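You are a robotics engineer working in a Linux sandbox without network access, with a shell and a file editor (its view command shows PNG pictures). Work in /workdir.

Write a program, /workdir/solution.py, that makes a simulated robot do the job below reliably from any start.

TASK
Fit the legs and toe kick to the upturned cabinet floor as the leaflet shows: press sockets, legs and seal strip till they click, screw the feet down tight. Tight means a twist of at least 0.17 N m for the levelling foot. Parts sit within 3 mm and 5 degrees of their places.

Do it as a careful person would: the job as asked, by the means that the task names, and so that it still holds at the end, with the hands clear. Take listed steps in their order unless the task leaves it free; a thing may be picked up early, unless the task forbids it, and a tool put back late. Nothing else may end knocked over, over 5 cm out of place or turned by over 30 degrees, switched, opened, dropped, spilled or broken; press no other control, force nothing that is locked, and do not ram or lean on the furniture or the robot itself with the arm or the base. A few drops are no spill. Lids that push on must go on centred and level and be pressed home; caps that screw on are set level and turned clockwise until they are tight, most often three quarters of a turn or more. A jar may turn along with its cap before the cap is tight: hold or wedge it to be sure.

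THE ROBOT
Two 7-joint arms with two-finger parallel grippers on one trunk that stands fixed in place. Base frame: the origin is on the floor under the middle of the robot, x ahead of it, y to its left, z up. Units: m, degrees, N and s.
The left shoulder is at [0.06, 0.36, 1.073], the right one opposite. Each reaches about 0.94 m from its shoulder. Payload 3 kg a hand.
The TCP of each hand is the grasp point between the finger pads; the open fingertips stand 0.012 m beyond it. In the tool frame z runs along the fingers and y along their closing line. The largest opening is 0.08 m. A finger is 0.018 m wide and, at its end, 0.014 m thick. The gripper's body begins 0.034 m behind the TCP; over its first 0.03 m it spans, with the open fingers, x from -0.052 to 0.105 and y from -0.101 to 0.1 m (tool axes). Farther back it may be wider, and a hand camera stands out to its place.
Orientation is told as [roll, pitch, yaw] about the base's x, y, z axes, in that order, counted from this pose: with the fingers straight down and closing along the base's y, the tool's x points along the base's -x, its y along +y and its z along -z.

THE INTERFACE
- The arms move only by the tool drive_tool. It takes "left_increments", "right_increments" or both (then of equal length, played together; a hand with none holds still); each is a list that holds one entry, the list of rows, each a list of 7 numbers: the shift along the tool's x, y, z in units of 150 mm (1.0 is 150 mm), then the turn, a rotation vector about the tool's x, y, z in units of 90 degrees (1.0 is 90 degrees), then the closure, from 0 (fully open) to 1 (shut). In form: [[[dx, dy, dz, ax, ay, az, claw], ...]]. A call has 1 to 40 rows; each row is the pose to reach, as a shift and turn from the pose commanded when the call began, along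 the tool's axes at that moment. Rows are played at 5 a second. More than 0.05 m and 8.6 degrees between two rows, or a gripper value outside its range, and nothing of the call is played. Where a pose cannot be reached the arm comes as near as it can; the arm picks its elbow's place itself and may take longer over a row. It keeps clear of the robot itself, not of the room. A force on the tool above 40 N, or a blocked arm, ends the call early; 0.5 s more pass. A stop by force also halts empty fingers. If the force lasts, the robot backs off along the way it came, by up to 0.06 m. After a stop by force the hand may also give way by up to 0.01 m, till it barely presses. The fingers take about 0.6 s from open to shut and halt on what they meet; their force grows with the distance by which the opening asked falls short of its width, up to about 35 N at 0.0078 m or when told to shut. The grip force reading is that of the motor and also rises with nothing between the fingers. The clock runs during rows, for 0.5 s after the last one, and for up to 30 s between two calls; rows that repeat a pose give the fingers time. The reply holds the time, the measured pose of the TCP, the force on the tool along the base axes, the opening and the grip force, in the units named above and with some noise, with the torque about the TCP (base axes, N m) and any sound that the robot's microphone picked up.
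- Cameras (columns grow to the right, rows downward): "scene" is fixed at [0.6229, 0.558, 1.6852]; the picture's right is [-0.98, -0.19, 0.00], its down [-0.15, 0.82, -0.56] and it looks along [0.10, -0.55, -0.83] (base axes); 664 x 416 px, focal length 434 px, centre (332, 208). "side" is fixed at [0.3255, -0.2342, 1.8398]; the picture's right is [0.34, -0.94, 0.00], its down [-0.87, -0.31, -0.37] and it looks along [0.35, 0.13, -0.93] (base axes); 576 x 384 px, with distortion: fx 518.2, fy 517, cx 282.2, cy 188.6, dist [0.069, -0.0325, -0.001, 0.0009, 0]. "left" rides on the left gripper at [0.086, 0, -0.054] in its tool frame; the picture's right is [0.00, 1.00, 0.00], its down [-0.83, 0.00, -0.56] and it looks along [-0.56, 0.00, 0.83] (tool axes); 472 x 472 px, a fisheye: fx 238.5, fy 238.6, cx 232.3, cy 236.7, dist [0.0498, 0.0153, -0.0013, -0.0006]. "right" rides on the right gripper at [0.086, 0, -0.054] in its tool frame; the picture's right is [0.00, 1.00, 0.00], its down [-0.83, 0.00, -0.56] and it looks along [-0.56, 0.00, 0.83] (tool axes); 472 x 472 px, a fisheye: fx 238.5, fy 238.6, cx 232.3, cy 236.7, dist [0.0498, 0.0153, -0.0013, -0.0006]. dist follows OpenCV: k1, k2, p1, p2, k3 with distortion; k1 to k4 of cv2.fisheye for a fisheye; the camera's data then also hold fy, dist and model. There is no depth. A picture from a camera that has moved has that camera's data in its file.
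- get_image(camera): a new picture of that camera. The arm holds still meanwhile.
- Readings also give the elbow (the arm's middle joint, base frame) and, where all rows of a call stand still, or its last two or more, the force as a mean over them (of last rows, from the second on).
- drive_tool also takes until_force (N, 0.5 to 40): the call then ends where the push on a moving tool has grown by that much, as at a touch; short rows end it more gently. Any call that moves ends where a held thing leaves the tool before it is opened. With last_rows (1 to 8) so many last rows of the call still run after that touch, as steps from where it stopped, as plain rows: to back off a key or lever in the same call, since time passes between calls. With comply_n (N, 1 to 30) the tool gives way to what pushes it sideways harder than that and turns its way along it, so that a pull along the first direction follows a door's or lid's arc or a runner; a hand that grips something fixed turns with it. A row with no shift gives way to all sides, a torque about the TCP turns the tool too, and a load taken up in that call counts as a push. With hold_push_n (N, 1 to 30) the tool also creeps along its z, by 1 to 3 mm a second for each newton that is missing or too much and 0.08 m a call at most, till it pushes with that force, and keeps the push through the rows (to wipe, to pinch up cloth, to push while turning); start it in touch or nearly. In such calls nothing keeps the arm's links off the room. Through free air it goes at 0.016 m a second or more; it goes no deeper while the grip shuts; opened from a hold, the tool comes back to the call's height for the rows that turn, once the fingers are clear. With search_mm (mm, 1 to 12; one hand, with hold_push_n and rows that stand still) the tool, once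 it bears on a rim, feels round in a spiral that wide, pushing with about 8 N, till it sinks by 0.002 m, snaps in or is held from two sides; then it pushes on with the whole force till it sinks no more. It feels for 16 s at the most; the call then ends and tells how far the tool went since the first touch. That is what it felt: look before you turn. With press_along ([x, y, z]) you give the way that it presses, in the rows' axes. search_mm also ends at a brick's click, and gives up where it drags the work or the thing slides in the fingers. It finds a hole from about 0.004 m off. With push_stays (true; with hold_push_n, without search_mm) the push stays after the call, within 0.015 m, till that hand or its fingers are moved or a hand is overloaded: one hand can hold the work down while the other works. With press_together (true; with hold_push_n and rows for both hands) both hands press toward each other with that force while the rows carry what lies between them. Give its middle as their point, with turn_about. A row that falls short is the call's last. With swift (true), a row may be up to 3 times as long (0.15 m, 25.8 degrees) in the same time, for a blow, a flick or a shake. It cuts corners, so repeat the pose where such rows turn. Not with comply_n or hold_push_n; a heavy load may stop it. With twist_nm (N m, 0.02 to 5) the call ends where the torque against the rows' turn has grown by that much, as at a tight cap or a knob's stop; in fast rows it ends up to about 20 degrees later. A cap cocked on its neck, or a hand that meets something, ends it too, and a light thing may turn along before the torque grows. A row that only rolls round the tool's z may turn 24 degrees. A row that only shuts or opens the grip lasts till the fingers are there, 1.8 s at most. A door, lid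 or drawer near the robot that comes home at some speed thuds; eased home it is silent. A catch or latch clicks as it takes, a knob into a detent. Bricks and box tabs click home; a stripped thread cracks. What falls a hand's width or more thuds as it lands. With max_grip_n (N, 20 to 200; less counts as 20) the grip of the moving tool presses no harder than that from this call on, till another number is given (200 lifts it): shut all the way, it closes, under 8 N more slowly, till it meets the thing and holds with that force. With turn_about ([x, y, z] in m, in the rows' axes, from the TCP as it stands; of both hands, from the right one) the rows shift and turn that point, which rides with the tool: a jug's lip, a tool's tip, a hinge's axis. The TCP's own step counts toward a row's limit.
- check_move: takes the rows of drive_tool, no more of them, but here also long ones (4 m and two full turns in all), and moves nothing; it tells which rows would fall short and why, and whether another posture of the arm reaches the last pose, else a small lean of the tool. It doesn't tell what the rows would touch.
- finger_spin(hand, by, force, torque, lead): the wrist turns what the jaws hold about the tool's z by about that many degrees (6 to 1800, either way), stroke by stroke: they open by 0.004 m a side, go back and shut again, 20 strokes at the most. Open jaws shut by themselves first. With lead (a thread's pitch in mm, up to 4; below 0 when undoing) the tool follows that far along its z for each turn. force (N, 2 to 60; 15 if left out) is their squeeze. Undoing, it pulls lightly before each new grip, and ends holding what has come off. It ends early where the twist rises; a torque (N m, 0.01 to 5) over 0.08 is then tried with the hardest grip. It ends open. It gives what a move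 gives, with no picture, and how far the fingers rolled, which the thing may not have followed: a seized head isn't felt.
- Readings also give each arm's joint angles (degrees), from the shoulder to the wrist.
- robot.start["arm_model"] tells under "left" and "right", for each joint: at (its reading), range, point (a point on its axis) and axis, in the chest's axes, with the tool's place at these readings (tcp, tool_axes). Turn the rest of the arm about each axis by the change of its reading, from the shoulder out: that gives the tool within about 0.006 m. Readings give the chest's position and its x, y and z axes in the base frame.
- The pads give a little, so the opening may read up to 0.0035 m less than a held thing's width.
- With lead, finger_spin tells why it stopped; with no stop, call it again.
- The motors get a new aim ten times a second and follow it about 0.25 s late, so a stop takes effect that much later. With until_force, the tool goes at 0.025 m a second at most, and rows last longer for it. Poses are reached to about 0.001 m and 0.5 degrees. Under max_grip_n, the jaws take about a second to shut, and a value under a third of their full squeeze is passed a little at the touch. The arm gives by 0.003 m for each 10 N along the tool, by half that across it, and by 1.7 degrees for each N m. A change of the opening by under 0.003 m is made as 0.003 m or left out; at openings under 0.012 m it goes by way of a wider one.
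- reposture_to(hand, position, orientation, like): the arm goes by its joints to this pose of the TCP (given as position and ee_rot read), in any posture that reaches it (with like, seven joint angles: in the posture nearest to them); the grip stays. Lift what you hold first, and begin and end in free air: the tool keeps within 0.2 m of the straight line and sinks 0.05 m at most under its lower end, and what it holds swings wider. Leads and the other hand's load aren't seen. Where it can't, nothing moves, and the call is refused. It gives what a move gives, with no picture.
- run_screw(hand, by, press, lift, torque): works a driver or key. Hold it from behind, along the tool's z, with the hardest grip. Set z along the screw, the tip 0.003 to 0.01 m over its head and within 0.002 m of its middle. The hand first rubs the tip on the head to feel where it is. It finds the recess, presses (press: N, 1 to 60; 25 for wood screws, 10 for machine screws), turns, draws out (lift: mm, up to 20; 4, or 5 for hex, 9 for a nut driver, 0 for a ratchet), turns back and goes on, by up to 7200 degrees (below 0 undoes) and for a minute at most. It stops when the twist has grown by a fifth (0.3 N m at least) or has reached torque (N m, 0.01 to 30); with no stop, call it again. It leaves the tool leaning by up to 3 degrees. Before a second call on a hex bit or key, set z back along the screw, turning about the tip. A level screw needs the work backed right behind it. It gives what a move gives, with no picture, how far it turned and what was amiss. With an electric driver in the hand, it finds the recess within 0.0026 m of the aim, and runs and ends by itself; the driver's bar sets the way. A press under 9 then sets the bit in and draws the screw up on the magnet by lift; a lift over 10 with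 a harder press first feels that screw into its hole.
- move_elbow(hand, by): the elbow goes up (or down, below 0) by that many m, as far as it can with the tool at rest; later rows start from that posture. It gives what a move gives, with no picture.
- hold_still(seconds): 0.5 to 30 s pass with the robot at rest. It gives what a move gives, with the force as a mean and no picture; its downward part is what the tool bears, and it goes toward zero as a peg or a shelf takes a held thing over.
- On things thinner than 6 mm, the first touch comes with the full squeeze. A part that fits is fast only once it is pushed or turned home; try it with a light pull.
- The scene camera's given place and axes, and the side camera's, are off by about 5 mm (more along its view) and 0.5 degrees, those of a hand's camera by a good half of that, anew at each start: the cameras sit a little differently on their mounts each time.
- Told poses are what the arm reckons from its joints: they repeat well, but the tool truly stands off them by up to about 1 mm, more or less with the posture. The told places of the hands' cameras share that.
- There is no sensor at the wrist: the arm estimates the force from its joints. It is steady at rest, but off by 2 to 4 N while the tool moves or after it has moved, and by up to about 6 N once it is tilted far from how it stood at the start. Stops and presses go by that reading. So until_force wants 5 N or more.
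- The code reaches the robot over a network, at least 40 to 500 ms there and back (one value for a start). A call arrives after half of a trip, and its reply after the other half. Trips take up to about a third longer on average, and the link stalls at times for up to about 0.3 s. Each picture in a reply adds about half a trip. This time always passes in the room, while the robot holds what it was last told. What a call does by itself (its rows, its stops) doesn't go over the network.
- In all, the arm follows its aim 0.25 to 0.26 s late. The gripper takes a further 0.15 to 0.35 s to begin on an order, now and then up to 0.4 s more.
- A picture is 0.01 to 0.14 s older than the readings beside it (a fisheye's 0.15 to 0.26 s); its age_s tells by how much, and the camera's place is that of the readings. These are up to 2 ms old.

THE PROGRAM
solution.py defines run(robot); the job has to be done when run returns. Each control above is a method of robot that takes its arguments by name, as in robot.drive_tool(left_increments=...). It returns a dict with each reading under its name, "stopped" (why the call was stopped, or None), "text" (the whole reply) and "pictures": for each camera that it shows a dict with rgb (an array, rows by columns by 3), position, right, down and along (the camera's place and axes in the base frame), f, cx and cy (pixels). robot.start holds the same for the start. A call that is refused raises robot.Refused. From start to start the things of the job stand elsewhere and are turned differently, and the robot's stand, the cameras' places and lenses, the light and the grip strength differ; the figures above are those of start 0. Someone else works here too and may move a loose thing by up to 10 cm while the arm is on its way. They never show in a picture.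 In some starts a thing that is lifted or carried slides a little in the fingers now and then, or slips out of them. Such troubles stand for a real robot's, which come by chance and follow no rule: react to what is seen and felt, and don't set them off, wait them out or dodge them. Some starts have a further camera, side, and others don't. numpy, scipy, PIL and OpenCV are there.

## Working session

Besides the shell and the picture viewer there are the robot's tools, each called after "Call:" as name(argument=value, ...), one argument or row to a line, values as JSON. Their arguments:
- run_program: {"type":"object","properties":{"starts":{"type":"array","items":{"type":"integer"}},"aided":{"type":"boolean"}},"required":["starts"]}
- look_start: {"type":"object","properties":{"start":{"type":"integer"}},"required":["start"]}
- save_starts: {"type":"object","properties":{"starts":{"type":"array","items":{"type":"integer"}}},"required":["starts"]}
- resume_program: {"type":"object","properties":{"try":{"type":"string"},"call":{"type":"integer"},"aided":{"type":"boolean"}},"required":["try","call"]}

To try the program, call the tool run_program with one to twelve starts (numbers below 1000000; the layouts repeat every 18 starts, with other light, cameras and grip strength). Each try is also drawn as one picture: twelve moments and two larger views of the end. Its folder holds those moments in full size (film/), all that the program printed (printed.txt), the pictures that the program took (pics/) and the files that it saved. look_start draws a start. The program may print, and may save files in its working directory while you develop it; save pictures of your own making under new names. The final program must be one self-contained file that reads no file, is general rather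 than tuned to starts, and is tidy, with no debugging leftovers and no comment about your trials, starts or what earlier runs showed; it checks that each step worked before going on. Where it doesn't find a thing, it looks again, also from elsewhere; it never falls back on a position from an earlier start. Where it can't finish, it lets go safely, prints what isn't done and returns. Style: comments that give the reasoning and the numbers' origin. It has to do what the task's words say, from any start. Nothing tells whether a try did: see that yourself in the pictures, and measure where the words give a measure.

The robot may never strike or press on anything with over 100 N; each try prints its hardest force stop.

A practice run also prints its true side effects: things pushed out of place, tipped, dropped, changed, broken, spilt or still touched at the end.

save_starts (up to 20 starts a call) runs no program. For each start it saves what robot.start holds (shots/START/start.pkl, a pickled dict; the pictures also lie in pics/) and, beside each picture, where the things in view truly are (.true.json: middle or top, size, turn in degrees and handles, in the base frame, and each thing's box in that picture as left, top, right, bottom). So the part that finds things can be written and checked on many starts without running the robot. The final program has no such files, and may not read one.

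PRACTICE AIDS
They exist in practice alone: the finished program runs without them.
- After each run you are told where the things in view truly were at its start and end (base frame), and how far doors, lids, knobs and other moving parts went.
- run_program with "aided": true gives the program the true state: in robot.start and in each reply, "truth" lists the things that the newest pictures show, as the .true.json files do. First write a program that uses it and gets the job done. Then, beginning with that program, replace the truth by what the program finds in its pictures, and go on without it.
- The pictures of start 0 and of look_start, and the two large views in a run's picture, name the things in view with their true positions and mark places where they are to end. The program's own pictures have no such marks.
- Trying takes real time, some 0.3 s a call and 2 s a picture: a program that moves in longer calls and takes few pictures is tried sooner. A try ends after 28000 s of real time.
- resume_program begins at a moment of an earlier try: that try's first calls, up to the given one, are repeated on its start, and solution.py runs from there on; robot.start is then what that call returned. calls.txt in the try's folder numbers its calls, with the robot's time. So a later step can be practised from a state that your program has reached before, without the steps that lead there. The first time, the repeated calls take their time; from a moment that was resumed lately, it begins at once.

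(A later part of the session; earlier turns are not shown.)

```bash
cd /workdir/dev; cat src/30* src/35*
```

```text
# ---------------------------------------------------------------------------------------------
# Seeing. Parts are found by colour and then measured by fitting their outlines to the edges.
# ---------------------------------------------------------------------------------------------
CAMERA = shift([0.086, 0, -0.054]) @ spin(Y, -34.2) @ spin(Z, 90)      # in the tool frame, as told


def sample(image, pixels):
    shape = pixels.shape[:-1] + image.shape[2:]
    if pixels.size == 0:
        return np.zeros(shape)
    flat = pixels.reshape(-1, pixels.shape[-2] if pixels.ndim > 2 else 1, 2)
    return cv2.remap(image, flat.astype(np.float32), None, cv2.INTER_LINEAR).reshape(shape)


def ramp(values, zero, one):
    return np.clip((values - zero) / (one - zero), 0, 1)


class View:
    """One picture of a hand's fisheye camera. `mount` corrects how that sits on the tool."""

    def __init__(self, picture, mount, tool, opening):
        self.told = tool @ CAMERA
        self.remount(mount)
        self.focal = np.array([picture['f'], picture['fy']])
        self.middle = np.array([picture['cx'], picture['cy']])
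        self.lens = np.r_[picture['dist'][::-1], 1]
        self.rgb = np.asarray(picture['rgb'], np.float32)
        # The body and the fingers hide things; the camera's own housing does not.
        self.hand = Thing(hand_solids(round(opening / MM))[:5], tool)
        red, green, blue = cv2.split(cv2.GaussianBlur(self.rgb, (0, 0), 0.8))
        bright = (red + green + blue) / 3
        warm = np.log((red + 2) / (blue + 8))       # the unequal offsets make black count as cold
        tint = np.log((green + 6) ** 2 / (red + 6) / (blue + 6)) / 2
        # Colours count from the brown bench's, which takes out exposure and cast. Then white and
        # grey have a warmth of -0.45 or less, and the green toe kick alone has a tint above 0.
        brown = (red > 1.22 * blue) & (tint > 0.05) & (bright > 12)
        if brown.sum() < 300:
            brown = warm >= np.percentile(warm, 99.8)
        self.bright = bright / max(np.median(bright[brown]), 1)
        self.warm = warm - np.median(warm[brown])
        self.green = ramp(tint - np.median(tint[brown]), 0, 0.06) * ramp(self.warm, -0.12, -0.27)
        tone = np.log(cv2.GaussianBlur(self.rgb, (0, 0), 0.6) + 12)
        self.tone = np.dstack([tone, 1.5 * (tone[..., 0] - tone[..., 2])])

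    def remount(self, mount):
        self.pose = self.told @ nudge(mount)
        self.eye = place(self.pose)

    def pixels(self, points):
        ray = (points - self.eye) @ self.pose[:3, :3]
        off = np.hypot(ray[..., 0], ray[..., 1]) + 1e-12
        theta = np.arctan2(off, ray[..., 2])
        scale = theta * np.polyval(self.lens, np.minimum(theta, 1.5) ** 2) / off
        return ray[..., :2] * scale[..., None] * self.focal + self.middle

    def shows(self, points, others=()):
        """Which points lie inside the picture's circle and are hidden by nothing."""
        pixels = self.pixels(points)
        size = np.array(self.bright.shape[::-1])
        seen = ((pixels > 4) & (pixels < size - 5)).all(-1)
        seen &= norm((pixels - self.middle) / self.focal) < 1.06
        seen &= self.hand.entry(self.eye, points, 1.2 * MM) > 1
        for other in others:
            seen &= other.entry(self.eye, points, 1.5 * MM) > 1
        return seen

    def onto(self, points, height):
        """Where the rays through the points meet a level plane."""
        rays = points - self.eye
        return self.eye + rays * ((height - self.eye[2]) / np.minimum(rays[..., 2:], -1e-3))


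def grid(low, high, height, pitch):
    x, y = np.meshgrid(np.arange(low[0], high[0], pitch), np.arange(low[1], high[1], pitch),
                       indexing='ij')
    return np.dstack([x, y, np.full_like(x, height)])


def find_holes(view, middle, half):
    """The middles of round dark spots of a peg hole's size (9.4 mm) on a level plane."""
    pitch = 0.5 * MM
    points = grid(middle - half, middle + half, middle[2], pitch)
    flat = sample(view.rgb, view.pixels(points)).mean(2)
    surround = cv2.morphologyEx(cv2.GaussianBlur(flat, (0, 0), 1.5), cv2.MORPH_CLOSE,
                                cv2.getStructuringElement(cv2.MORPH_ELLIPSE, (33, 33)))
    dark = 1 - flat / (surround + 1)
    # Blur makes a far hole pale, so each spot is measured against its own darkest point.
    dark /= np.maximum(cv2.dilate(cv2.GaussianBlur(dark, (0, 0), 2), np.ones((31, 31))), 0.25)
    _, labels, stats, _ = cv2.connectedComponentsWithStats((dark > 0.55).astype(np.uint8))
    holes = []
    for label, (left, top, width, height, area) in enumerate(stats):
        if 13 <= min(width, height) and max(width, height) <= 28 and area > 0.62 * width * height:
            near = np.s_[max(top - 3, 0):top + height + 3, max(left - 3, 0):left + width + 3]
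            weight = ramp(dark[near], 0.3, 0.75)
            weight *= cv2.dilate((labels[near] == label).astype(np.uint8), np.ones((5, 5)))
            holes.append(np.tensordot(weight, points[near], 2) / weight.sum())
    holes = np.reshape(holes, (-1, 3))
    return holes[view.shows(holes)]


def pair_holes(holes, panel, within):
    """The holes that belong to the panel's pattern, and their numbers in it."""
    apart = norm(holes[:, None, :2] - apply(panel, HOLES)[:, :2])
    known = apart.min(1) < within
    return holes[known], apart.argmin(1)[known]


def match_panel(holes):
    """The pose of the panel, front toward the robot, that explains most holes, and how many."""
    best = None, 0
    for hole, mine, yaw in itertools.product(holes, HOLES, range(-30, 31, 2)):
        panel = shift(hole) @ spin(Z, yaw) @ shift(-mine)
        count = len(set(pair_holes(holes, panel, 6 * MM)[1]))
        if count > best[1]:
            best = panel, count
    return best


def calibrate(views, panel, height=None):
    """The camera's mount and the panel's pose that together explain the holes in all views."""
    sightings = []
    for view in views:
        holes, numbers = pair_holes(find_holes(view, place(panel), 0.17), panel, 13 * MM)
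        sightings.append((view, view.pixels(holes), HOLES[numbers]))

    def moved(x):
        rise = x[8] if height is None else height - panel[2, 3]
        return shift([x[6], x[7], rise]) @ panel @ spin(Z, x[9])

    def misfit(x):
        errors = []
        for view, pixels, holes in sightings:
            view.remount(x[:6])
            errors.append(view.pixels(apply(moved(x), holes)) - pixels)
        return np.concatenate(errors).ravel()

    if sum(len(pixels) >= 8 for _, pixels, _ in sightings) < 3:
        return None
    best = least_squares(misfit, np.zeros(10), x_scale=[MM] * 3 + [0.2] * 3 + [MM] * 3 + [0.2],
                         loss='soft_l1', f_scale=0.3)
    return (best.x[:6], moved(best.x)) if np.median(abs(misfit(best.x))) < 0.3 else None


def edge_offsets(view, things, others, window):
    """For points on the things' outlines: how far off (pixels) the picture has its edge."""
    rims = []
    for thing in things:
        spacing = max(norm(thing.centre - view.eye) / view.focal[0] * 3, thing.radius / 40)
        points, out = thing.outline(view.eye, spacing)
        seen = view.shows(points, [other for other in (*things, *others) if other is not thing])
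        rims.append((points[seen], out[seen], len(points)))
    points, out = (np.concatenate([rim[i] for rim in rims]) for i in (0, 1))
    pixels = view.pixels(points)
    lens = np.stack([view.pixels(points + 1e-5 * axis) - pixels for axis in (X, Y, Z)], -1) / 1e-5
    along = np.einsum('nij,nj->ni', lens, np.cross(out, unit(points - view.eye)))
    normal = unit(along[:, ::-1] * [1, -1])
    rate = np.einsum('ni,nij->nj', normal, lens)        # pixels along the normal per metre moved
    reach = np.maximum(window * norm(rate), 1.5)[:, None]
    steps = np.arange(-14, 14.1, 0.5)
    profile = sample(view.tone, pixels[:, None] + steps[:, None] * normal[:, None])
    slope = norm(profile[:, 2:] - profile[:, :-2])
    steps = steps[1:-1]
    peak = (slope[:, 1:-1] >= slope[:, :-2]) & (slope[:, 1:-1] > slope[:, 2:])
    # Glints and shadows make edges too; the step from a part to the brown bench counts extra.
    warming = np.clip(profile[:, 4:, 3] - profile[:, :-4, 3], 0, 0.6)
    near = np.maximum(1 - (steps[1:-1] / reach / 1.3) ** 2, 0)
    merit = (np.minimum(slope[:, 1:-1], 0.5) + warming) * peak * near
    best = merit.argmax(1) + 1
    rows = np.arange(len(best))
    weight = ramp(slope[rows, best], 0.06, 0.2) * (merit.max(1, initial=0) > 0)
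    # Logarithms find an edge in light and shade alike, but pull a blurred one to its dark side.
    slope = norm(np.exp(profile[:, 2:, :3]) - np.exp(profile[:, :-2, :3]))
    close = np.clip(best[:, None] + np.arange(-2, 3), 1, len(steps) - 2)
    best = close[rows, slope[rows[:, None], close].argmax(1)]
    before, top, after = (slope[rows, best + i] for i in (-1, 0, 1))
    between = (before - after) / np.minimum(before - 2 * top + after, -1e-6)
    offset = steps[best] + 0.25 * np.clip(between, -1, 1)
    return points, rate, offset, weight, sum(rim[2] for rim in rims)


class Fit:
    """Moves a rigid group of things till their outlines lie on the edges in the views.

    `doubt` says how far (three shifts, three turns, in the pose `axes`) they may be off.
    """

    def __init__(self, views, things, doubt, axes, others=(), windows=(5, 4, 3, 2, 1.2, 0.8)):
        doubt, step = np.asarray(doubt, float), np.zeros(6)
        for window in windows:
            self.motion = axes @ nudge(step) @ inverse(axes)
            now = [thing.at(self.motion @ thing.pose) for thing in things]
            found = [edge_offsets(view, now, others, window * MM) for view in views]
            points, rate, offset, weight = (np.concatenate(c) for c in list(zip(*found))[:4])
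            lever = np.cross(points - place(axes), rate)
            slopes = np.c_[rate @ axes[:3, :3], np.radians(lever @ axes[:3, :3])] * doubt
            so_far = np.divide(step, doubt, out=np.zeros(6), where=doubt > 0)
            change = np.zeros(6)
            scale = np.maximum(window * MM * norm(rate), 1.0)
            for tighten in (1, 0.6, 0.4, 0.3):
                # Neighbouring points err together, so each counts as good to a pixel only.
                trust = weight / (1 + ((offset - slopes @ change) / (scale * tighten)) ** 2) ** 2
                normal = slopes.T @ (slopes * trust[:, None]) + np.eye(6)
                change = np.linalg.solve(normal, slopes.T @ (trust * offset) - so_far)
            step = step + change * doubt
        self.step = step
        self.motion = axes @ nudge(step) @ inverse(axes)
        self.spread = np.sqrt(np.diag(np.linalg.inv(normal))) * doubt
        # The share of the outline that is in sight, and the share of that which lies on an edge
        # to within a pixel or, close up, the 0.35 mm to which the shapes are known.
        self.seen = len(points) / sum(count for *_, count in found)
        close = abs(offset - slopes @ change) < np.maximum(0.35 * MM * norm(rate), 1.0)
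        self.support = (weight * close).sum() / max(len(points), 1)


def fit_resting(views, thing, others, doubt=10 * MM):
    """Measures a thing that rests on something level: it can only slide and turn."""
    upright_round = thing.kind and thing.kind.period == 0 and abs(thing.pose[2, 2]) > 0.9
    # A wide search can be led astray by a shadow or a glint, so a narrow one competes with it.
    fit = max((Fit(views, [thing], [doubt, doubt, 0, 0, 0, 0 if upright_round else 15], shift(thing.centre),
                   others, windows) for windows in ((5, 4, 3, 2, 1.2, 0.8), (2, 1.2, 0.8))),
              key=lambda fit: fit.support)
    return thing.at(fit.motion @ thing.pose), fit


def fit_held(view, load, tool, others=()):
    """Measures a part in the fingers of the hand at `tool`, and tells the support for that.

    The jaws leave it three ways to slip: along them, across them, and swivelling between the pads.
    One picture hardly tells its distance, so each such slip has to earn its way by a better fit.
    """
    roll = 2 if load.kind is SOCKET else 0.3        # a socket may also turn on its round collar
    swivel = 5 if load.radius < 0.1 else 1.5
    # The other hand's camera is off by what the two arms disagree: a millimetre or two.
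    loose = 1 if apart(view.hand.pose, tool)[0] < MM else 3

    def fitted(across, down, turn):
        slip = np.array([across * MM, 0, down * MM, 0, turn, 0])
        guess = load.at(tool @ nudge(slip) @ inverse(tool) @ load.pose)
        doubt = np.array([1.2 * MM, 0.5 * MM, 1.2 * MM, 0.3, swivel / 5, roll]) * loose
        fit = Fit([view], [guess], doubt, tool, others, (2, 1.2, 0.8) if loose == 1 else (3, 2, 1.2, 0.8))
        size = norm((slip + fit.step) * [1 / MM, 0, 0.7 / MM, 0, 3.5 / swivel, 0])
        return fit.support - min(0.02 * size, 0.2), guess.at(fit.motion @ guess.pose), fit.support

    best = fitted(0, 0, 0)
    for doubtful, scale in ((0.9, 1), (0.6, 2.5)):
        if best[0] < doubtful:
            slips = itertools.product((0, 3, -3), (0, 3.5, 7), (0, swivel, -swivel))
            best = max([best] + [fitted(*np.multiply(slip, scale)) for slip in slips],
                       key=lambda entry: entry[0])
    return best[1:]


class Bench:
    """The bench top: its height, its front, back and right edges, and the panel lying on it."""

    def __init__(self, panel, views):
        self.panel, self.height = panel, panel[2, 3] - 18 * MM
        points = grid(place(panel) - 0.7, place(panel) + 0.7, self.height, 5 * MM)
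        brown = np.any([(sample(view.warm, view.pixels(points)) > -0.17) & view.shows(points)
                        for view in views], axis=0).astype(np.uint8)
        brown = cv2.morphologyEx(brown, cv2.MORPH_OPEN, np.ones((5, 5)))    # drops the floor's print
        rows, columns = (np.flatnonzero(count > 0.25 * count.max())
                         for count in (brown.sum(1), brown.sum(0)))
        self.low, self.high = points[rows[0], columns[0], :2], points[rows[-1], columns[-1], :2]

    def on_panel(self, points, margin=0.0):
        local = apply(inverse(self.panel), points)[..., :2]
        return (abs(local) < PANEL[0].corners.max(0)[:2] + margin).all(-1)

    def holds(self, points, margin=0.0):
        return ((points[..., :2] > self.low + margin) & (points[..., :2] < self.high - margin)).all(-1)

    def bears(self, thing):
        """Whether the thing lies over the top that its height suggests: panel or bench."""
        if thing.heights()[0] > self.height + 9 * MM:
            return self.on_panel(thing.centre)
        return self.holds(thing.centre, -0.01) and not self.on_panel(thing.centre)

    def foreground(self, view, points, warmth=-0.22):
        """+1 where a thing (colder than that) hides the bench or the panel, -1 where none does,
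        0 if unknown."""
        pixels = view.pixels(points)
        warm, bright = sample(view.warm, pixels), sample(view.bright, pixels)
        seen = view.shows(points) & self.holds(view.onto(points, self.height))
        thing = ramp(warm, warmth + 0.1, warmth - 0.1)
        over = seen & self.on_panel(view.onto(points, self.panel[2, 3]))
        if over.sum() > 100:    # the panel is white: things on it are darker or bluer
            darker = ramp(bright / np.percentile(bright[over], 70), 0.55, 0.35)
            bluer = ramp(warm - np.median(warm[over]), -0.10, -0.18)
            thing = np.where(over, np.maximum(darker, bluer), thing)
        return (2 * thing - 1) * seen


def candidates(view, model, area, bench):
    """Rough poses at which the model's silhouette is filled and the band round it is not."""
    long = model.radius > 0.1
    pitch, step = (3.5 * MM, 3) if long else (2 * MM, 15)
    tile = 40       # cells; a silhouette changes little within a tile
    half = int(model.radius * 1.45 / pitch) + 8
    level = model.centre[2]
    points = grid(area[0] - half * pitch, area[1] + (half + tile) * pitch, level, pitch)
    if model.kind is BOARD:
        images = [(2 * sample(view.green, view.pixels(points)) - 1) * view.shows(points)]
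    else:   # a deep shadow is as cold as a grey part, but a black part in it is colder still
        images = [bench.foreground(view, points, warmth) for warmth in (-0.22, -0.75)]
    images = np.array(images, np.float32)
    period = 180 if long else (model.kind.period or step) if abs(model.pose[2, 2]) > 0.9 else 360
    band = cv2.getStructuringElement(cv2.MORPH_ELLIPSE, (7, 7))
    cells = np.indices((2 * half + 1, 2 * half + 1)).transpose(1, 2, 0)
    found = []
    for i, j in itertools.product(*(range(0, int(n) + 1, tile) for n in (area[1] - area[0]) / pitch)):
        patches = images[:, i:i + tile + 2 * half, j:j + tile + 2 * half]
        if (patches[0, half - 6:6 - half, half - 6:6 - half] > 0.5).sum() < 20:
            continue
        middle = points[i + half + tile // 2, j + half + tile // 2] * [1, 1, 0]
        scores, poses = [], []
        for yaw in range(0, period, step):
            poses.append(shift(middle) @ spin(Z, yaw) @ model.pose)
            inside = np.zeros(cells.shape[:2], np.uint8)
            for solid in model.solids[:2]:
                flat = (view.onto(apply(poses[-1], solid.corners), level) - middle) / pitch + half
                hull = cv2.convexHull((flat[:, 1::-1] * 8).round().astype(np.int32))
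                cv2.fillConvexPoly(inside, hull, 1, shift=3)
            around, inside = cv2.dilate(inside, band) - inside, cv2.erode(inside, band[2:5, 2:5])
            if long and inside.any():   # only the ends tell where it lies along its length
                along = abs((cells - cells[inside > 0].mean(0)) @ spin(Z, yaw)[:2, 0])
                ends = 1 + 4 * (along > along[inside > 0].max() - 3)
                inside, around = inside * ends, around * ends
            template = inside / max(inside.sum(), 1) - 0.7 * around / max(around.sum(), 1)
            scores.append(np.max([cv2.matchTemplate(patch, template.astype(np.float32), cv2.TM_CCORR)
                                  for patch in patches], axis=0))
        best, turn = np.max(scores, 0), np.argmax(scores, 0)
        for a, b in zip(*np.nonzero((best >= cv2.dilate(best, np.ones((11, 11)))) & (best > 0.9))):
            offset = np.array([a - tile // 2, b - tile // 2, 0]) * pitch
            found.append((best[a, b], model.at(shift(offset) @ poses[turn[a, b]])))
    kept = []
    for _, thing in sorted(found, key=lambda entry: -entry[0]):
        if all(norm(thing.centre - other.centre) > 0.015 for other in kept):
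            kept.append(thing)
    return kept


def lookalikes(thing):
    """The thing, and the same turned end for end where a silhouette hardly tells them apart."""
    if thing.kind in (SOCKET, FOOT) or (thing.kind is not BOARD and thing.pose[2, 2] > 0.95):
        return [thing]
    middle = apply(thing.pose, thing.solids[0].centre if thing.kind is BOARD else thing.local_centre)
    return [thing, thing.at(spin(Z, 180, middle) @ thing.pose)]


def shade_fits(view, thing, others):
    """Whether the thing's pixels have its kind's colour: not the bench's, and black or grey."""
    core = thing.core()
    core = core[view.shows(core, others)]
    if len(core) < 10:
        return False
    share = np.median(sample(view.bright, view.pixels(core)))
    green, warm = sample(view.green, view.pixels(core)).mean(), sample(view.warm, view.pixels(core))
    return (thing.kind.shade[0] <= share <= thing.kind.shade[1]
            and np.percentile(warm, 70) < -0.22 and (thing.kind is not LEG or np.median(warm) < -0.53)
            and (green > 0.5) == (thing.kind is BOARD))


def judge(views, thing, others):
    """The thing as the best view measures it, and how well the views bear it out (0 to 1)."""
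    fits = []
    for view in views:
        if view.shows(apply(thing.pose, thing.solids[0].corners), others).mean() > 0.2:
            fitted, fit = fit_resting([view], thing, others)
            if fit.seen > 0.4:
                pinned = fit.spread[:2].max() < 1.5 * MM    # a long part's end is among the edges
                # A glint can spoil the colour in one view, so a wrong colour only counts against.
                support = fit.support * (1 if shade_fits(view, fitted, others) else 0.65)
                fits.append((fit.seen ** 3 / norm(thing.centre - view.eye) ** 2, pinned, support, fitted))
    if not any(pinned for _, pinned, _, _ in fits):
        return thing, 0.0
    weights, pinned, supports, things = zip(*fits)
    best = np.argmax(np.prod([weights, pinned, supports], axis=0))
    return things[best], np.average(supports, weights=weights)


def overlap(a, b):
    """Whether the two would fill the same space."""
    return (norm(a.centre - b.centre) < a.radius + b.radius
            and min(a.gap(b.core(), 0), b.gap(a.core(), 0)) < -MM)


def find_parts(views, models, guesses, area, bench, known):
    """All things like the models within the area (two corners), or as guessed, that are not among
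    the known, each with its support."""
    found = {}
    for tall in (True, False):      # tall things first, since they hide the others
        before, rough = [*known, *found], [guess for guess in guesses if (guess.kind is BOARD) == tall]
        for model, view in itertools.product([m for m in models if (m.kind is BOARD) == tall], views):
            free = [thing for thing in candidates(view, model, area, bench)
                    if bench.bears(thing) and shade_fits(view, thing, before)
                    and not any(overlap(thing, other) for other in before)]
            for thing in free[:3 if model.radius > 0.1 else 8]:
                rough += lookalikes(fit_resting([view], thing, before)[0])
        judged = [judge(views, thing, before) for thing in rough]
        for thing, support in sorted(judged, key=lambda entry: -entry[1]):
            if support > 0.6 and not any(overlap(thing, other) for other in found):
                found[thing] = support
    return found


def find_leaflet(views, bench):
    """The leaflet's stand, from the white patch that it makes on the bench behind the panel."""
    best, best_support = None, -1
    for behind, aside in itertools.product((0.14, 0.16, 0.18), np.arange(-0.06, 0.121, 0.02)):
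        stand = Thing(LEAFLET, bench.panel @ shift([behind, aside, -18 * MM]))
        fit = Fit(views, [stand], [0.02, 0.02, 0, 0, 0, 1], shift(stand.centre), windows=(12, 8, 4, 3))
        if fit.support > best_support:
            best, best_support = stand.at(fit.motion @ stand.pose), fit.support
    return best


def find_clutter(views, bench, known):
    """Points filling whatever else stands on the bench: no view sees bare bench through them."""
    levels, below = [], True
    for height in (8, 16, 30, 45, 60):
        points = grid(bench.low, bench.high, bench.height + height * MM, 6 * MM)
        votes = np.array([bench.foreground(view, points) for view in views])
        for view, vote in zip(views, votes):
            for thing in known:
                hidden = vote > 0
                vote[hidden] = np.where(thing.entry(view.eye, points[hidden], 8 * MM) < 9, -1, 1)
        filled = below & (votes >= 0).all(0) & ((votes > 0).sum(0) >= 2)
        below = cv2.morphologyEx(filled.astype(np.uint8), cv2.MORPH_OPEN, np.ones((2, 2))) > 0
        levels.append(points[below])
        if height >= 30:    # thin, shiny tops drop out of the vote: allow for 25 mm more
            levels.append(points[below] + 25 * MM * Z)
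    return np.concatenate(levels)
```

```bash
cd /workdir/dev; cat src/40* src/50*
```

```text
# ---------------------------------------------------------------------------------------------
# Moving an arm.
# ---------------------------------------------------------------------------------------------
class Trouble(Exception):
    """A step went wrong in a way that a new look and another attempt may mend."""


DOWN = np.diag([-1.0, 1.0, -1.0, 1.0])      # the tool with its fingers straight down
FINGERTIP = 12 * MM                         # beyond the TCP
PAD = 3.75 * MM                             # a pad's middle, beyond the TCP
OPEN = 0.08
FULL_STRETCH = 0.716                        # shoulder to wrist; a straight arm has 0.719


def tool(yaw, pitch=0, roll=0):
    return spin(Z, yaw) @ spin(Y, pitch) @ spin(X, roll) @ DOWN


def aimed(point, yaw, pitch, distance):
    """The tool pose whose camera has the point in the middle of its picture, that far away."""
    pose = tool(yaw, pitch)
    return shift(point - apply(pose @ CAMERA, distance * Z)) @ pose


def backed(pose, distance):
    return pose @ shift(-distance * Z)


def raised(pose, height):
    return shift(height * Z) @ pose


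def lean_and_yaw(pose):
    """The tool's orientation as a turn about the vertical and then a lean (rotation vector)."""
    lean = swing(-Z, pose[:3, 2])
    return rotation_vector(lean), bearing(lean[:3, :3].T @ -pose[:3, 0])


class Arm:
    def __init__(self, robot, readings, name):
        self.robot, self.readings, self.name = robot, readings, name
        self.side = 1 if name == 'left' else -1
        self.shoulder = np.array(readings['chest position']) + [0.06, 0.36 * self.side, 0]
        self.mount = np.zeros(6)        # where its camera truly sits, from the told pose
        self.drift = np.zeros(3)        # where this arm reads a point, from where the right one does
        self.held = None                # the part in the fingers, posed in the tool frame
        self.pinch = 0.0                # the opening at which it was gripped
        self.heard = ''
        self.snags = []                 # poses at which something went wrong
        self.aim, self.closure = self.pose, 1 - min(self.opening / OPEN, 1)

    def call(self, control, **arguments):
        try:
            reply = getattr(self.robot, control)(**arguments)
        except self.robot.Refused as refusal:
            raise Trouble(f'the robot refused: {refusal}') from refusal
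        self.readings.update(reply)
        self.heard += ' ' + str(reply.get('heard', ''))
        return reply

    def reading(self, name):
        return self.readings[f'{self.name}_{name}']

    @property
    def pose(self):
        return shift(self.reading('position') - self.drift) @ tool(*self.reading('ee_rot')[::-1])

    @property
    def opening(self):
        return self.reading('opening')

    @property
    def load(self):
        """The held part where it is in the room."""
        return self.held.at(self.pose @ self.held.pose)

    def mid_yaw(self, point):
        """The yaw at which the last joint is in the middle of its range of 164 degrees each way."""
        return bearing(point - self.shoulder) - 45 * self.side

    def stretch(self, pose):
        """Shoulder to wrist; the wrist is 0.207 m behind the TCP and 0.088 m aside."""
        fingers = pose[..., :3, 2]
        wrist = pose[..., :3, 3] - 0.207 * fingers - self.shoulder
        return np.hypot(norm(np.cross(wrist, fingers)) - 0.088, (wrist * fingers).sum(-1))

    def strain(self, pose):
        """0 for an easy pose, more toward the arm's limits or near a snag, infinite beyond."""
        stretch = self.stretch(pose)
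        if stretch > FULL_STRETCH or pose[1, 3] * self.side < -0.32:     # the other arm rests there
            return np.inf
        twist = abs(wrap(lean_and_yaw(pose)[1] - self.mid_yaw(place(pose))))
        if twist > 152:
            return np.inf
        snagged = sum(ramp(norm(np.divide(apart(pose, snag), (0.05, 30))), 1, 0) for snag in self.snags)
        return (25 * ramp(stretch, 0.68, FULL_STRETCH) ** 2 + 10 * ramp(twist, 110, 152) + twist / 60
                + 20 * snagged)

    def within_reach(self, pose, stretch):
        """The pose, drawn toward the shoulder till the arm is stretched no more than that."""
        while self.stretch(pose) > stretch:
            pose = shift(MM * unit(self.shoulder - place(pose)) * [1, 1, 0]) @ pose
        return pose

    def path(self, waypoints, pace=0.04, start=None):
        """Poses a row apart. The yaw always goes the way round that the last joint allows."""
        poses = []
        for a, b in itertools.pairwise([self.aim if start is None else start, *waypoints]):
            ends = []
            for pose in (a, b):
                lean, yaw = lean_and_yaw(pose)
                mid = self.mid_yaw(place(pose))
                ends.append(np.r_[place(pose), lean, mid + wrap(yaw - mid)])
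            change = ends[1] - ends[0]
            turn = np.hypot(norm(change[3:6]), change[6])
            # Downward it goes at half the pace: whatever is met there cannot give way.
            count = int(max(norm(change[:3]) / pace, -change[2] / 0.02, turn / 6.8)) + 1
            for row in np.linspace(*ends, count + 1)[1:]:
                poses.append(nudge(row[:6]) @ tool(row[6]))
        return poses

    def drive(self, poses, **options):
        """Plays the poses, in as many calls as it takes. Returns why it was stopped, or None."""
        while poses:
            steps = [inverse(self.aim) @ pose for pose in poses[:40]]
            turns = [rotation_vector(step) for step in steps]
            count = next((i for i, turn in enumerate(turns) if norm(turn) > 165), len(steps))
            rows = [[*(place(step) / 0.15).tolist(), *(turn / 90).tolist(), float(self.closure)]
                    for step, turn in zip(steps[:count], turns)]
            reply = self.call('drive_tool', **{self.name + '_increments': [rows]}, **options)
            # Rows count from the commanded pose. The arm lands some 0.4 mm off it at random, so
            # it is tracked, and taken from the readings where the robot has changed it.
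            goal, poses = poses[count - 1], poses[count:]
            error = inverse(goal) @ self.pose
            if reply['stopped'] or 'hold_push_n' in options or norm(place(error)) > 2 * MM:
                self.aim = self.pose
            else:
                self.aim = goal @ nudge(0.3 * np.r_[place(error), rotation_vector(error)])
            if self.held and (self.opening < self.pinch / 3 or 'left the tool' in str(reply['stopped'])):
                name, self.held = self.held.kind.name, None
                raise Trouble(f'the {name} slipped out of the {self.name} hand')
            if reply['stopped']:
                return reply['stopped']
        return None

    def raise_elbow(self):
        """Left to itself the elbow wanders sideways, and the right one has a wall beside it.
        Joints 2 and 3 tell how far the arm's plane leans from the upright."""
        second, third = np.sin(np.radians(self.reading('joint angles')[1:3]))
        if abs(second * third) > np.sin(np.radians(15)):
            self.call('move_elbow', hand=self.name, by=0.3)

    def move(self, *waypoints, pace=0.04):
        """Through free air, a few rows at a time so as to mind the elbow. The last pose is
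        repeated, so that the arm stands still for a picture."""
        goal = waypoints[-1]
        poses, stopped = self.path(waypoints, pace) + [goal], None
        while poses and not stopped:
            self.raise_elbow()
            count = 6 if len(poses) > 8 else 8
            stopped, poses = self.drive(poses[:count]), poses[count:]
        if not stopped and 2 * MM < apart(self.pose, goal)[0] < 0.03:      # what was left of a push
            stopped = self.drive(self.path([goal]) + [goal])
        distance, turn = apart(self.pose, goal)
        if stopped or distance > 5 * MM or turn > 4:
            raise Trouble(f'the {self.name} arm did not get there ({stopped or "out of reach"})')

    def feel(self, *waypoints, pace=0.002, force=6):
        """Moves till there or till it touches something; returns how far short it stopped."""
        self.drive(self.path(waypoints, pace), until_force=force)
        return apart(self.pose, waypoints[-1])[0]

    def downward(self):
        """The way to aim for a straight push down. A loaded arm gives so that its hand would skid
        outward; aiming a fifth toward the shoulder cancels that."""
        return unit(0.2 * unit((self.shoulder - place(self.aim)) * [1, 1, 0]) - Z)

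    def press(self, poses, force, **options):
        """Plays the poses while pushing down. The push stays on afterward."""
        along = (self.downward() @ self.aim[:3, :3]).tolist()
        return self.drive(poses, hold_push_n=force, press_along=along, **options)

    def open(self, opening):
        self.held, self.closure = None, 1 - opening / OPEN
        self.drive([self.aim])

    def grip(self, held, force=200, square=True):
        """Shuts the jaws on a part. The pads give, so the opening reads up to 3.5 mm too little."""
        self.closure = 1
        self.drive([self.aim] * 2, max_grip_n=force)
        excess = self.opening / MM - held.rest.width
        if self.opening < 5 * MM or (square and not -4 < excess < 2.5):
            raise Trouble(f'the {self.name} hand did not get hold of the {held.kind.name}')
        self.held, self.pinch = held, self.opening

    def look(self):
        picture = self.call('get_image', camera=self.name)['pictures'][self.name]
        return View(picture, self.mount, self.pose, self.opening)


# ---------------------------------------------------------------------------------------------
# What stands where, and which hand poses that leaves free. Costs count in degrees of tilt.
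# ---------------------------------------------------------------------------------------------
HOVER = 0.06            # a hand comes to a part from this far back along its fingers
PLAY = 14 * MM          # the jaws open this much wider than the part
LEAST_ROOM = 3 * MM
STEEPEST_PUSH = 22      # the arm gives unevenly, so a more tilted hand would push sideways


@dataclasses.dataclass(eq=False)
class Grasp:
    arm: Arm
    thing: Thing
    held: Thing         # the same in the tool frame
    cost: float = 0.0
    square: bool = True     # else the shutting jaws will shove or turn the part

    @property
    def pose(self):
        return self.thing.pose @ inverse(self.held.pose)

    @property
    def opening(self):
        return clearing(self.held) if self.square else OPEN


def clearing(part):
    """The opening at which the jaws come to the part and leave it."""
    return part.rest.width * MM + PLAY


def is_upright(thing):
    return thing.pose[2, 2] > 0.95


def hand(pose, opening):
    return Thing(hand_solids(round(opening / MM)), pose)


def from_above(kind, yaw, pitch, handle=None):
    """The upright part in the tool frame, gripped by a hand that is turned so."""
    handle = kind.rests[0].handles[0] if handle is None else handle
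    return kind.at(inverse(shift(np.multiply(handle, MM)) @ tool(yaw, pitch) @ shift(-PAD * Z)))


def closing_lines(thing, step):
    """The directions in which jaws close squarely on the part."""
    return np.array([(thing.pose @ spin(Z, turn))[:3, :3] @ thing.rest.across * side
                     for turn in range(0, 180, step) for side in (1, -1)])


def squarely(thing):
    """The same as the tool's yaw, roll and pitch."""
    lines = closing_lines(thing, thing.rest.step)
    return np.c_[bearing(lines.T) - 90, np.degrees(np.arcsin(lines[:, 2])), 0 * lines[:, 2]]


def feasible(arm, thing, points, angles, offsets, costs, square):
    """Grasps from arrays of points on the part, the tool's yaw, roll and pitch, and the pads'
    offsets from the points. Only those that the arm reaches are kept, 3000 at the most."""
    poses = np.tile(DOWN, (len(angles), 1, 1))
    poses[:, :3, :3] = Rotation.from_euler('ZXY', angles, degrees=True).as_matrix() @ DOWN[:3, :3]
    poses[:, :3, 3] = points + np.einsum('nij,nj->ni', poses[:, :3, :3], offsets - PAD * Z)
    # The fingertips must stay off the ground, and off a socket's plate: the hand may go higher.
    floor = thing.heights()[0] + (20 * MM if thing.kind is SOCKET and is_upright(thing) else 2 * MM)
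    aside = (clearing(thing) if square else OPEN) / 2 + 14 * MM
    lifts = np.maximum(floor - poses[:, 2] @ [0, 0, FINGERTIP, 1] + abs(poses[:, 2, :2]) @ [9 * MM, aside], 0)
    poses[:, 2, 3] += lifts
    for i in np.flatnonzero((lifts < 6 * MM) & (arm.stretch(poses) < FULL_STRETCH))[:3000]:
        cost = costs[i] + arm.strain(poses[i]) + lifts[i] / MM
        if cost < np.inf:
            yield Grasp(arm, thing, thing.at(inverse(poses[i]) @ thing.pose), cost, square)


def square_grasps(arm, thing):
    """The ways to take a resting part without disturbing it."""
    rolls = (0, -10, 10) if thing.kind is LEG and not is_upright(thing) else (0,)
    ways = itertools.product(thing.rest.handles, squarely(thing), rolls, range(-40, 41, 5))
    handles, angles = np.array([(handle, turns + [0, roll, pitch])
                                for handle, turns, roll, pitch in ways]).swapaxes(0, 1)
    points = apply(thing.pose, handles * MM)
    costs = abs(angles) @ [0, 2, 1]
    if thing.kind is STRIP:     # the camera has to look toward the nearer end
        costs += 30 * (abs(wrap(bearing((points - thing.centre).T) - angles[:, 0])) > 90)
    return feasible(arm, thing, points, angles, 0 * angles, costs, True)


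def awkward_grasps(arm, thing):
    """Ways to get a far or cramped part out of its corner: anywhere along it, askew, with the
    edges of the pads, or off centre between wide open jaws. Too many for a grid, so sampled."""
    rest, random, count = thing.rest, np.random.default_rng(0), 600000
    lying_leg = thing.kind is LEG and not is_upright(thing)
    along = random.uniform(-0.3 if lying_leg else -1, 1, (count, 1))
    points = apply(thing.pose, (random.choice(rest.handles, count) + along * rest.run) * MM)
    # Rubber pads still hold a round part 25 degrees short of its widest place.
    short = random.uniform(0, 0.21 * rest.width * (rest.step == 15), (count, 1))
    points += short * MM * unit((arm.shoulder - thing.centre) * [1, 1, 0])
    skews = random.uniform(-1, 1, (count, 3)) * [55 if lying_leg else 8, 13, 52]
    offsets = random.uniform(-1, 1, (count, 3)) * [7, (OPEN / MM - rest.width) / 2 - 3, 7]
    costs = abs(skews) @ [1, 1, 0.3] + abs(offsets) @ [1, 1, 1] + offsets[:, ::2] ** 2 @ [0.3, 0.3] + 4 * short[:, 0]
    angles = random.choice(squarely(thing), count) * [1, 0.7, 1] + skews    # the jaws right a leaning part
    return feasible(arm, thing, points, angles, offsets * MM, costs, False)


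class World:
    def __init__(self, bench, leaflet):
        self.bench, self.leaflet = bench, leaflet
        self.clutter = np.empty((0, 3))
        self.loose = []
        self.fitted = {}        # (kind, station): the part, posed in the panel's frame
        self.done = set()       # those of them that are also home and tight

    @property
    def panel(self):
        return self.bench.panel

    def assembly(self, keys=None):
        return [part.at(self.panel @ part.pose) for key, part in self.fitted.items()
                if keys is None or key in keys]

    def fixtures(self):
        return [Thing(PANEL, self.panel), self.leaflet] + self.assembly()

    def lacking(self, kind):
        """How many parts of the kind are neither fitted nor known to lie somewhere."""
        return kind.count - [t.kind for t in self.loose + list(self.fitted.values())].count(kind)

    def seat(self, kind, station):
        """Where the part belongs. Toe kick and strip have no station."""
        if station is not None:
            return self.panel @ shift(STATIONS[station] + kind.seat * MM * Z)
        in_front = STATIONS[2:].mean(0) - CLIP_Y * MM * X
        return self.panel @ shift(in_front + kind.seat * MM * Z) @ spin(Z, -90)

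    def note_fitted(self, kind, station, proud=0.0):
        pose = inverse(self.panel) @ raised(self.seat(kind, station), proud)
        self.fitted[kind, station] = kind.at(pose)

    def guesses(self):
        """Lacking parts as they would stand had they dropped into a vacant seat."""
        return [kind.at(raised(self.seat(kind, station), kind.bears * MM)) for kind, station in STEPS
                if self.lacking(kind) and (kind, station) not in self.fitted]

    def review(self, views):
        """Measures anew the loose parts that the views show well; forgets those that are gone."""
        for thing in list(self.loose):
            others = [other for other in self.loose + self.fixtures() if other is not thing]
            clear = [view for view in views if norm(view.eye - thing.centre) < 0.33
                     and view.shows(thing.core(), others).mean() > 0.7]
            if clear:
                measured, support = judge(clear, thing, others)
                thing.pose = measured.pose
                if support < 0.5:
                    self.loose.remove(thing)

    def cloud(self, without=None):
        """Points on everything that a hand could meet. The panel's lie 3 mm low, so that a part
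        or a fingertip may come down on it."""
        parts = [thing for thing in self.loose + self.assembly() if thing is not without]
        return np.concatenate([self.clutter, self.leaflet.skin(8 * MM),
                               Thing(PANEL + CORNER_BLOCKS, raised(self.panel, -3 * MM)).skin(8 * MM)]
                              + [thing.skin(5 * MM) for thing in parts])

    def room(self, poses, opening, cloud, held=None, enough=0.012, least=LEAST_ROOM):
        """The least distance of the hand, and of what it holds, from anything, up to `enough`."""
        solids = hand_solids(round(opening / MM))
        whole, body = Thing(solids, np.eye(4)), Thing(solids[4:], np.eye(4))
        for pose in poses:
            corners = apply(pose, body.corners)
            # One wall stands at the bench's back edge, another 0.1 m beyond its right edge.
            enough = min(enough, corners[:, 2].min() - self.bench.height - 5 * MM,
                         self.bench.high[0] - corners[:, 0].max(),
                         corners[:, 1].min() - self.bench.low[1] + 0.1)
            enough = whole.at(pose).gap(cloud, enough)
            if held:
                enough = held.at(pose @ held.pose).gap(cloud, enough)
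            if enough < least:
                break
        return enough

    def crowding(self, pose, opening, cloud):
        """A cost for coming to the pose along the fingers and leaving upward; infinite if blocked."""
        way = [backed(pose, d) for d in (0, 0.015, 0.035, HOVER)] + [raised(pose, h) for h in (0.025, 0.05)]
        room = self.room(way, opening, cloud)
        return np.inf if room < LEAST_ROOM else 3 * (0.012 - room) / MM

    def hindrance(self, grasp, cloud):
        """The same for a grasp, whose hand must also clear the part itself."""
        own = hand(grasp.pose, grasp.opening).gap(grasp.thing.skin(3 * MM), 0.01)
        if own < (0.5 if grasp.square else 2.5) * MM:
            return np.inf
        return self.crowding(grasp.pose, grasp.opening, cloud)

    def seating(self, arm, held, station, cloud=None):
        """The cost and the tool's pose for fitting the held part, and for a foot the degrees that
        it can be turned from there. Without a cloud, a quick lower bound that ignores obstacles."""
        kind, seat = held.kind, self.seat(held.kind, station)
        tilt = angle(held.pose[:3, 2], -Z)
        if tilt > (STEEPEST_PUSH if kind is not FOOT else 37) or held.rest.width != kind.width:
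            return np.inf, None, 0
        if cloud is None and not kind.period:
            return tilt, None, 0
        options = []
        for turn in range(0, -360, -(kind.period or 15)):       # clockwise
            pose = seat @ spin(Z, turn) @ inverse(held.pose)
            cost = tilt + arm.strain(pose) + arm.strain(raised(pose, 0.05))
            if cloud is not None and cost < np.inf:
                cost += self.crowding(pose, clearing(held), cloud)
            options.append((cost, pose, 0))
        if kind is FOOT:
            free = [cost < np.inf for cost, _, _ in options] * 2 + [False]
            spans = [15 * (min(free.index(False, i) - i, 19) - 1) for i in range(len(options))]
            options = [(tilt + cost / 5 + 2000 / span if span >= 30 else np.inf, pose, span)
                       for (cost, pose, _), span in zip(options, spans)]
        return min(options, key=lambda option: option[0])

    def passing(self, giver, taker, held, station, cloud):
        """The cost of handing the part over in the air, the giver's pose, and the taker's grasp."""
        kind, best = held.kind, (np.inf, None, None)
        if held.pose[0, 2] > 0.5 and held.pose[2, 2] < 0.5:     # the giver's camera is in the way
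            return best
        givers = hand(np.eye(4), clearing(held)).skin(6 * MM)
        # The taker's jaws close the same way as the giver's, or across them.
        upright, yaws = kind.rests[0], bearing(held.pose[1, :3]) + np.arange(0, 360, 90)
        if upright.step == 180:
            yaws = (0, 180)
        for pitch, yaw, handle in itertools.product(sorted(range(-25, 26, 5), key=abs), yaws, upright.handles):
            taken = from_above(kind, yaw, pitch, handle)
            relative = held.pose @ inverse(taken.pose)
            lean = angle(relative[:3, 2], Z) / 2
            if (abs(pitch) + max(lean - 50, 0) > best[0] or lean > 75
                    or min(hand(backed(relative, d), clearing(taken)).gap(givers, 0.01)
                           for d in (0, 0.03, HOVER)) < 5 * MM):
                continue
            # The hands meet from left and right, leaning alike.
            across, up = unit(Z - relative[:3, 2]) * -giver.side, unit(-Z - relative[:3, 2])
            frame = np.eye(4)
            frame[:3, :3] = [np.cross(across, up), across, up]
            for height in (0.13, 0.155, 0.18, 0.21):
                meeting = place(self.panel) + [0, 0.06 * giver.side, height]
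                pose = shift(meeting - apply(frame, held.centre)) @ frame
                takes = [backed(pose @ relative, d) for d in (0, HOVER)]
                cost = giver.strain(pose) + taker.strain(takes[0]) + max(lean - 50, 0)
                if cost < best[0] and min(self.room([pose, backed(pose, HOVER)], clearing(held), cloud, held),
                                          self.room(takes, clearing(taken), cloud)) > 0.01:
                    cost += self.seating(taker, taken, station, cloud)[0]
                    if cost < best[0]:
                        best = cost, pose, Grasp(taker, kind.at(pose @ held.pose), taken)
                    break
        return best

    def spots(self, kind, near):
        """Flat, roomy places to lay a part on, the nearest to a point first."""
        radius = 0.045
        points = grid(self.bench.low, self.bench.high, self.bench.height, 0.02).reshape(-1, 3)
        points = points[self.bench.holds(points, radius + 0.02)]
        on_panel = self.bench.on_panel(points, -radius)
        on_panel &= norm(points[:, None, :2] - apply(self.panel, STATIONS)[:, :2]).min(1) > 0.065
        points[on_panel, 2] = self.panel[2, 3]
        points = points[(on_panel & (kind is SOCKET)) | ~self.bench.on_panel(points, radius + 0.02)]
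        cloud = self.cloud()
        standing = cloud[~self.bench.on_panel(cloud, 0.02) | (cloud[:, 2] > self.panel[2, 3])]
        room = cKDTree(standing[:, :2]).query(points[:, :2])[0]
        cost = norm((points - near)[:, :2]) + 3 * np.maximum(0.08 - room, 0)
        return [points[i] for i in np.argsort(cost) if room[i] > radius + 0.01]

    def layings(self, arm, held, near):
        """Ways to set the held part down: the tool's pose, and the part as it will then lie.
        Upright is best, if the hand need not lean by over 45 degrees for that."""
        kind, cloud, ways = held.kind, self.cloud(), []
        for rest in kind.rests:     # the part's symmetry leaves a choice of poses for the hand
            hold = min((spin(Z, turn) @ inverse(held.pose) for turn in range(0, 360, kind.period or 3)),
                       key=lambda hold: (rest.turn @ hold)[2, 2])
            ways.append((max(angle((rest.turn @ hold)[:3, 2], -Z), 45), rest, hold))
        ways = [way[1:] for way in sorted(ways, key=lambda way: way[0]) if way[0] < 55]
        for (rest, hold), spot in itertools.product(ways, self.spots(kind, near)[:80:2]):
            parts = [kind.resting(rest, spot, yaw) for yaw in range(0, 360, 15)]
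            for laid in sorted(parts, key=lambda laid: arm.strain(laid.pose @ hold)):
                pose = laid.pose @ hold
                if (arm.strain(pose) < 20 and laid.gap(cloud, 0.01) > 2 * MM
                        and self.bench.holds(apply(laid.pose, laid.corners)).all()
                        and self.crowding(pose, min(arm.opening + PLAY, OPEN), cloud) < np.inf):
                    yield pose, laid
```

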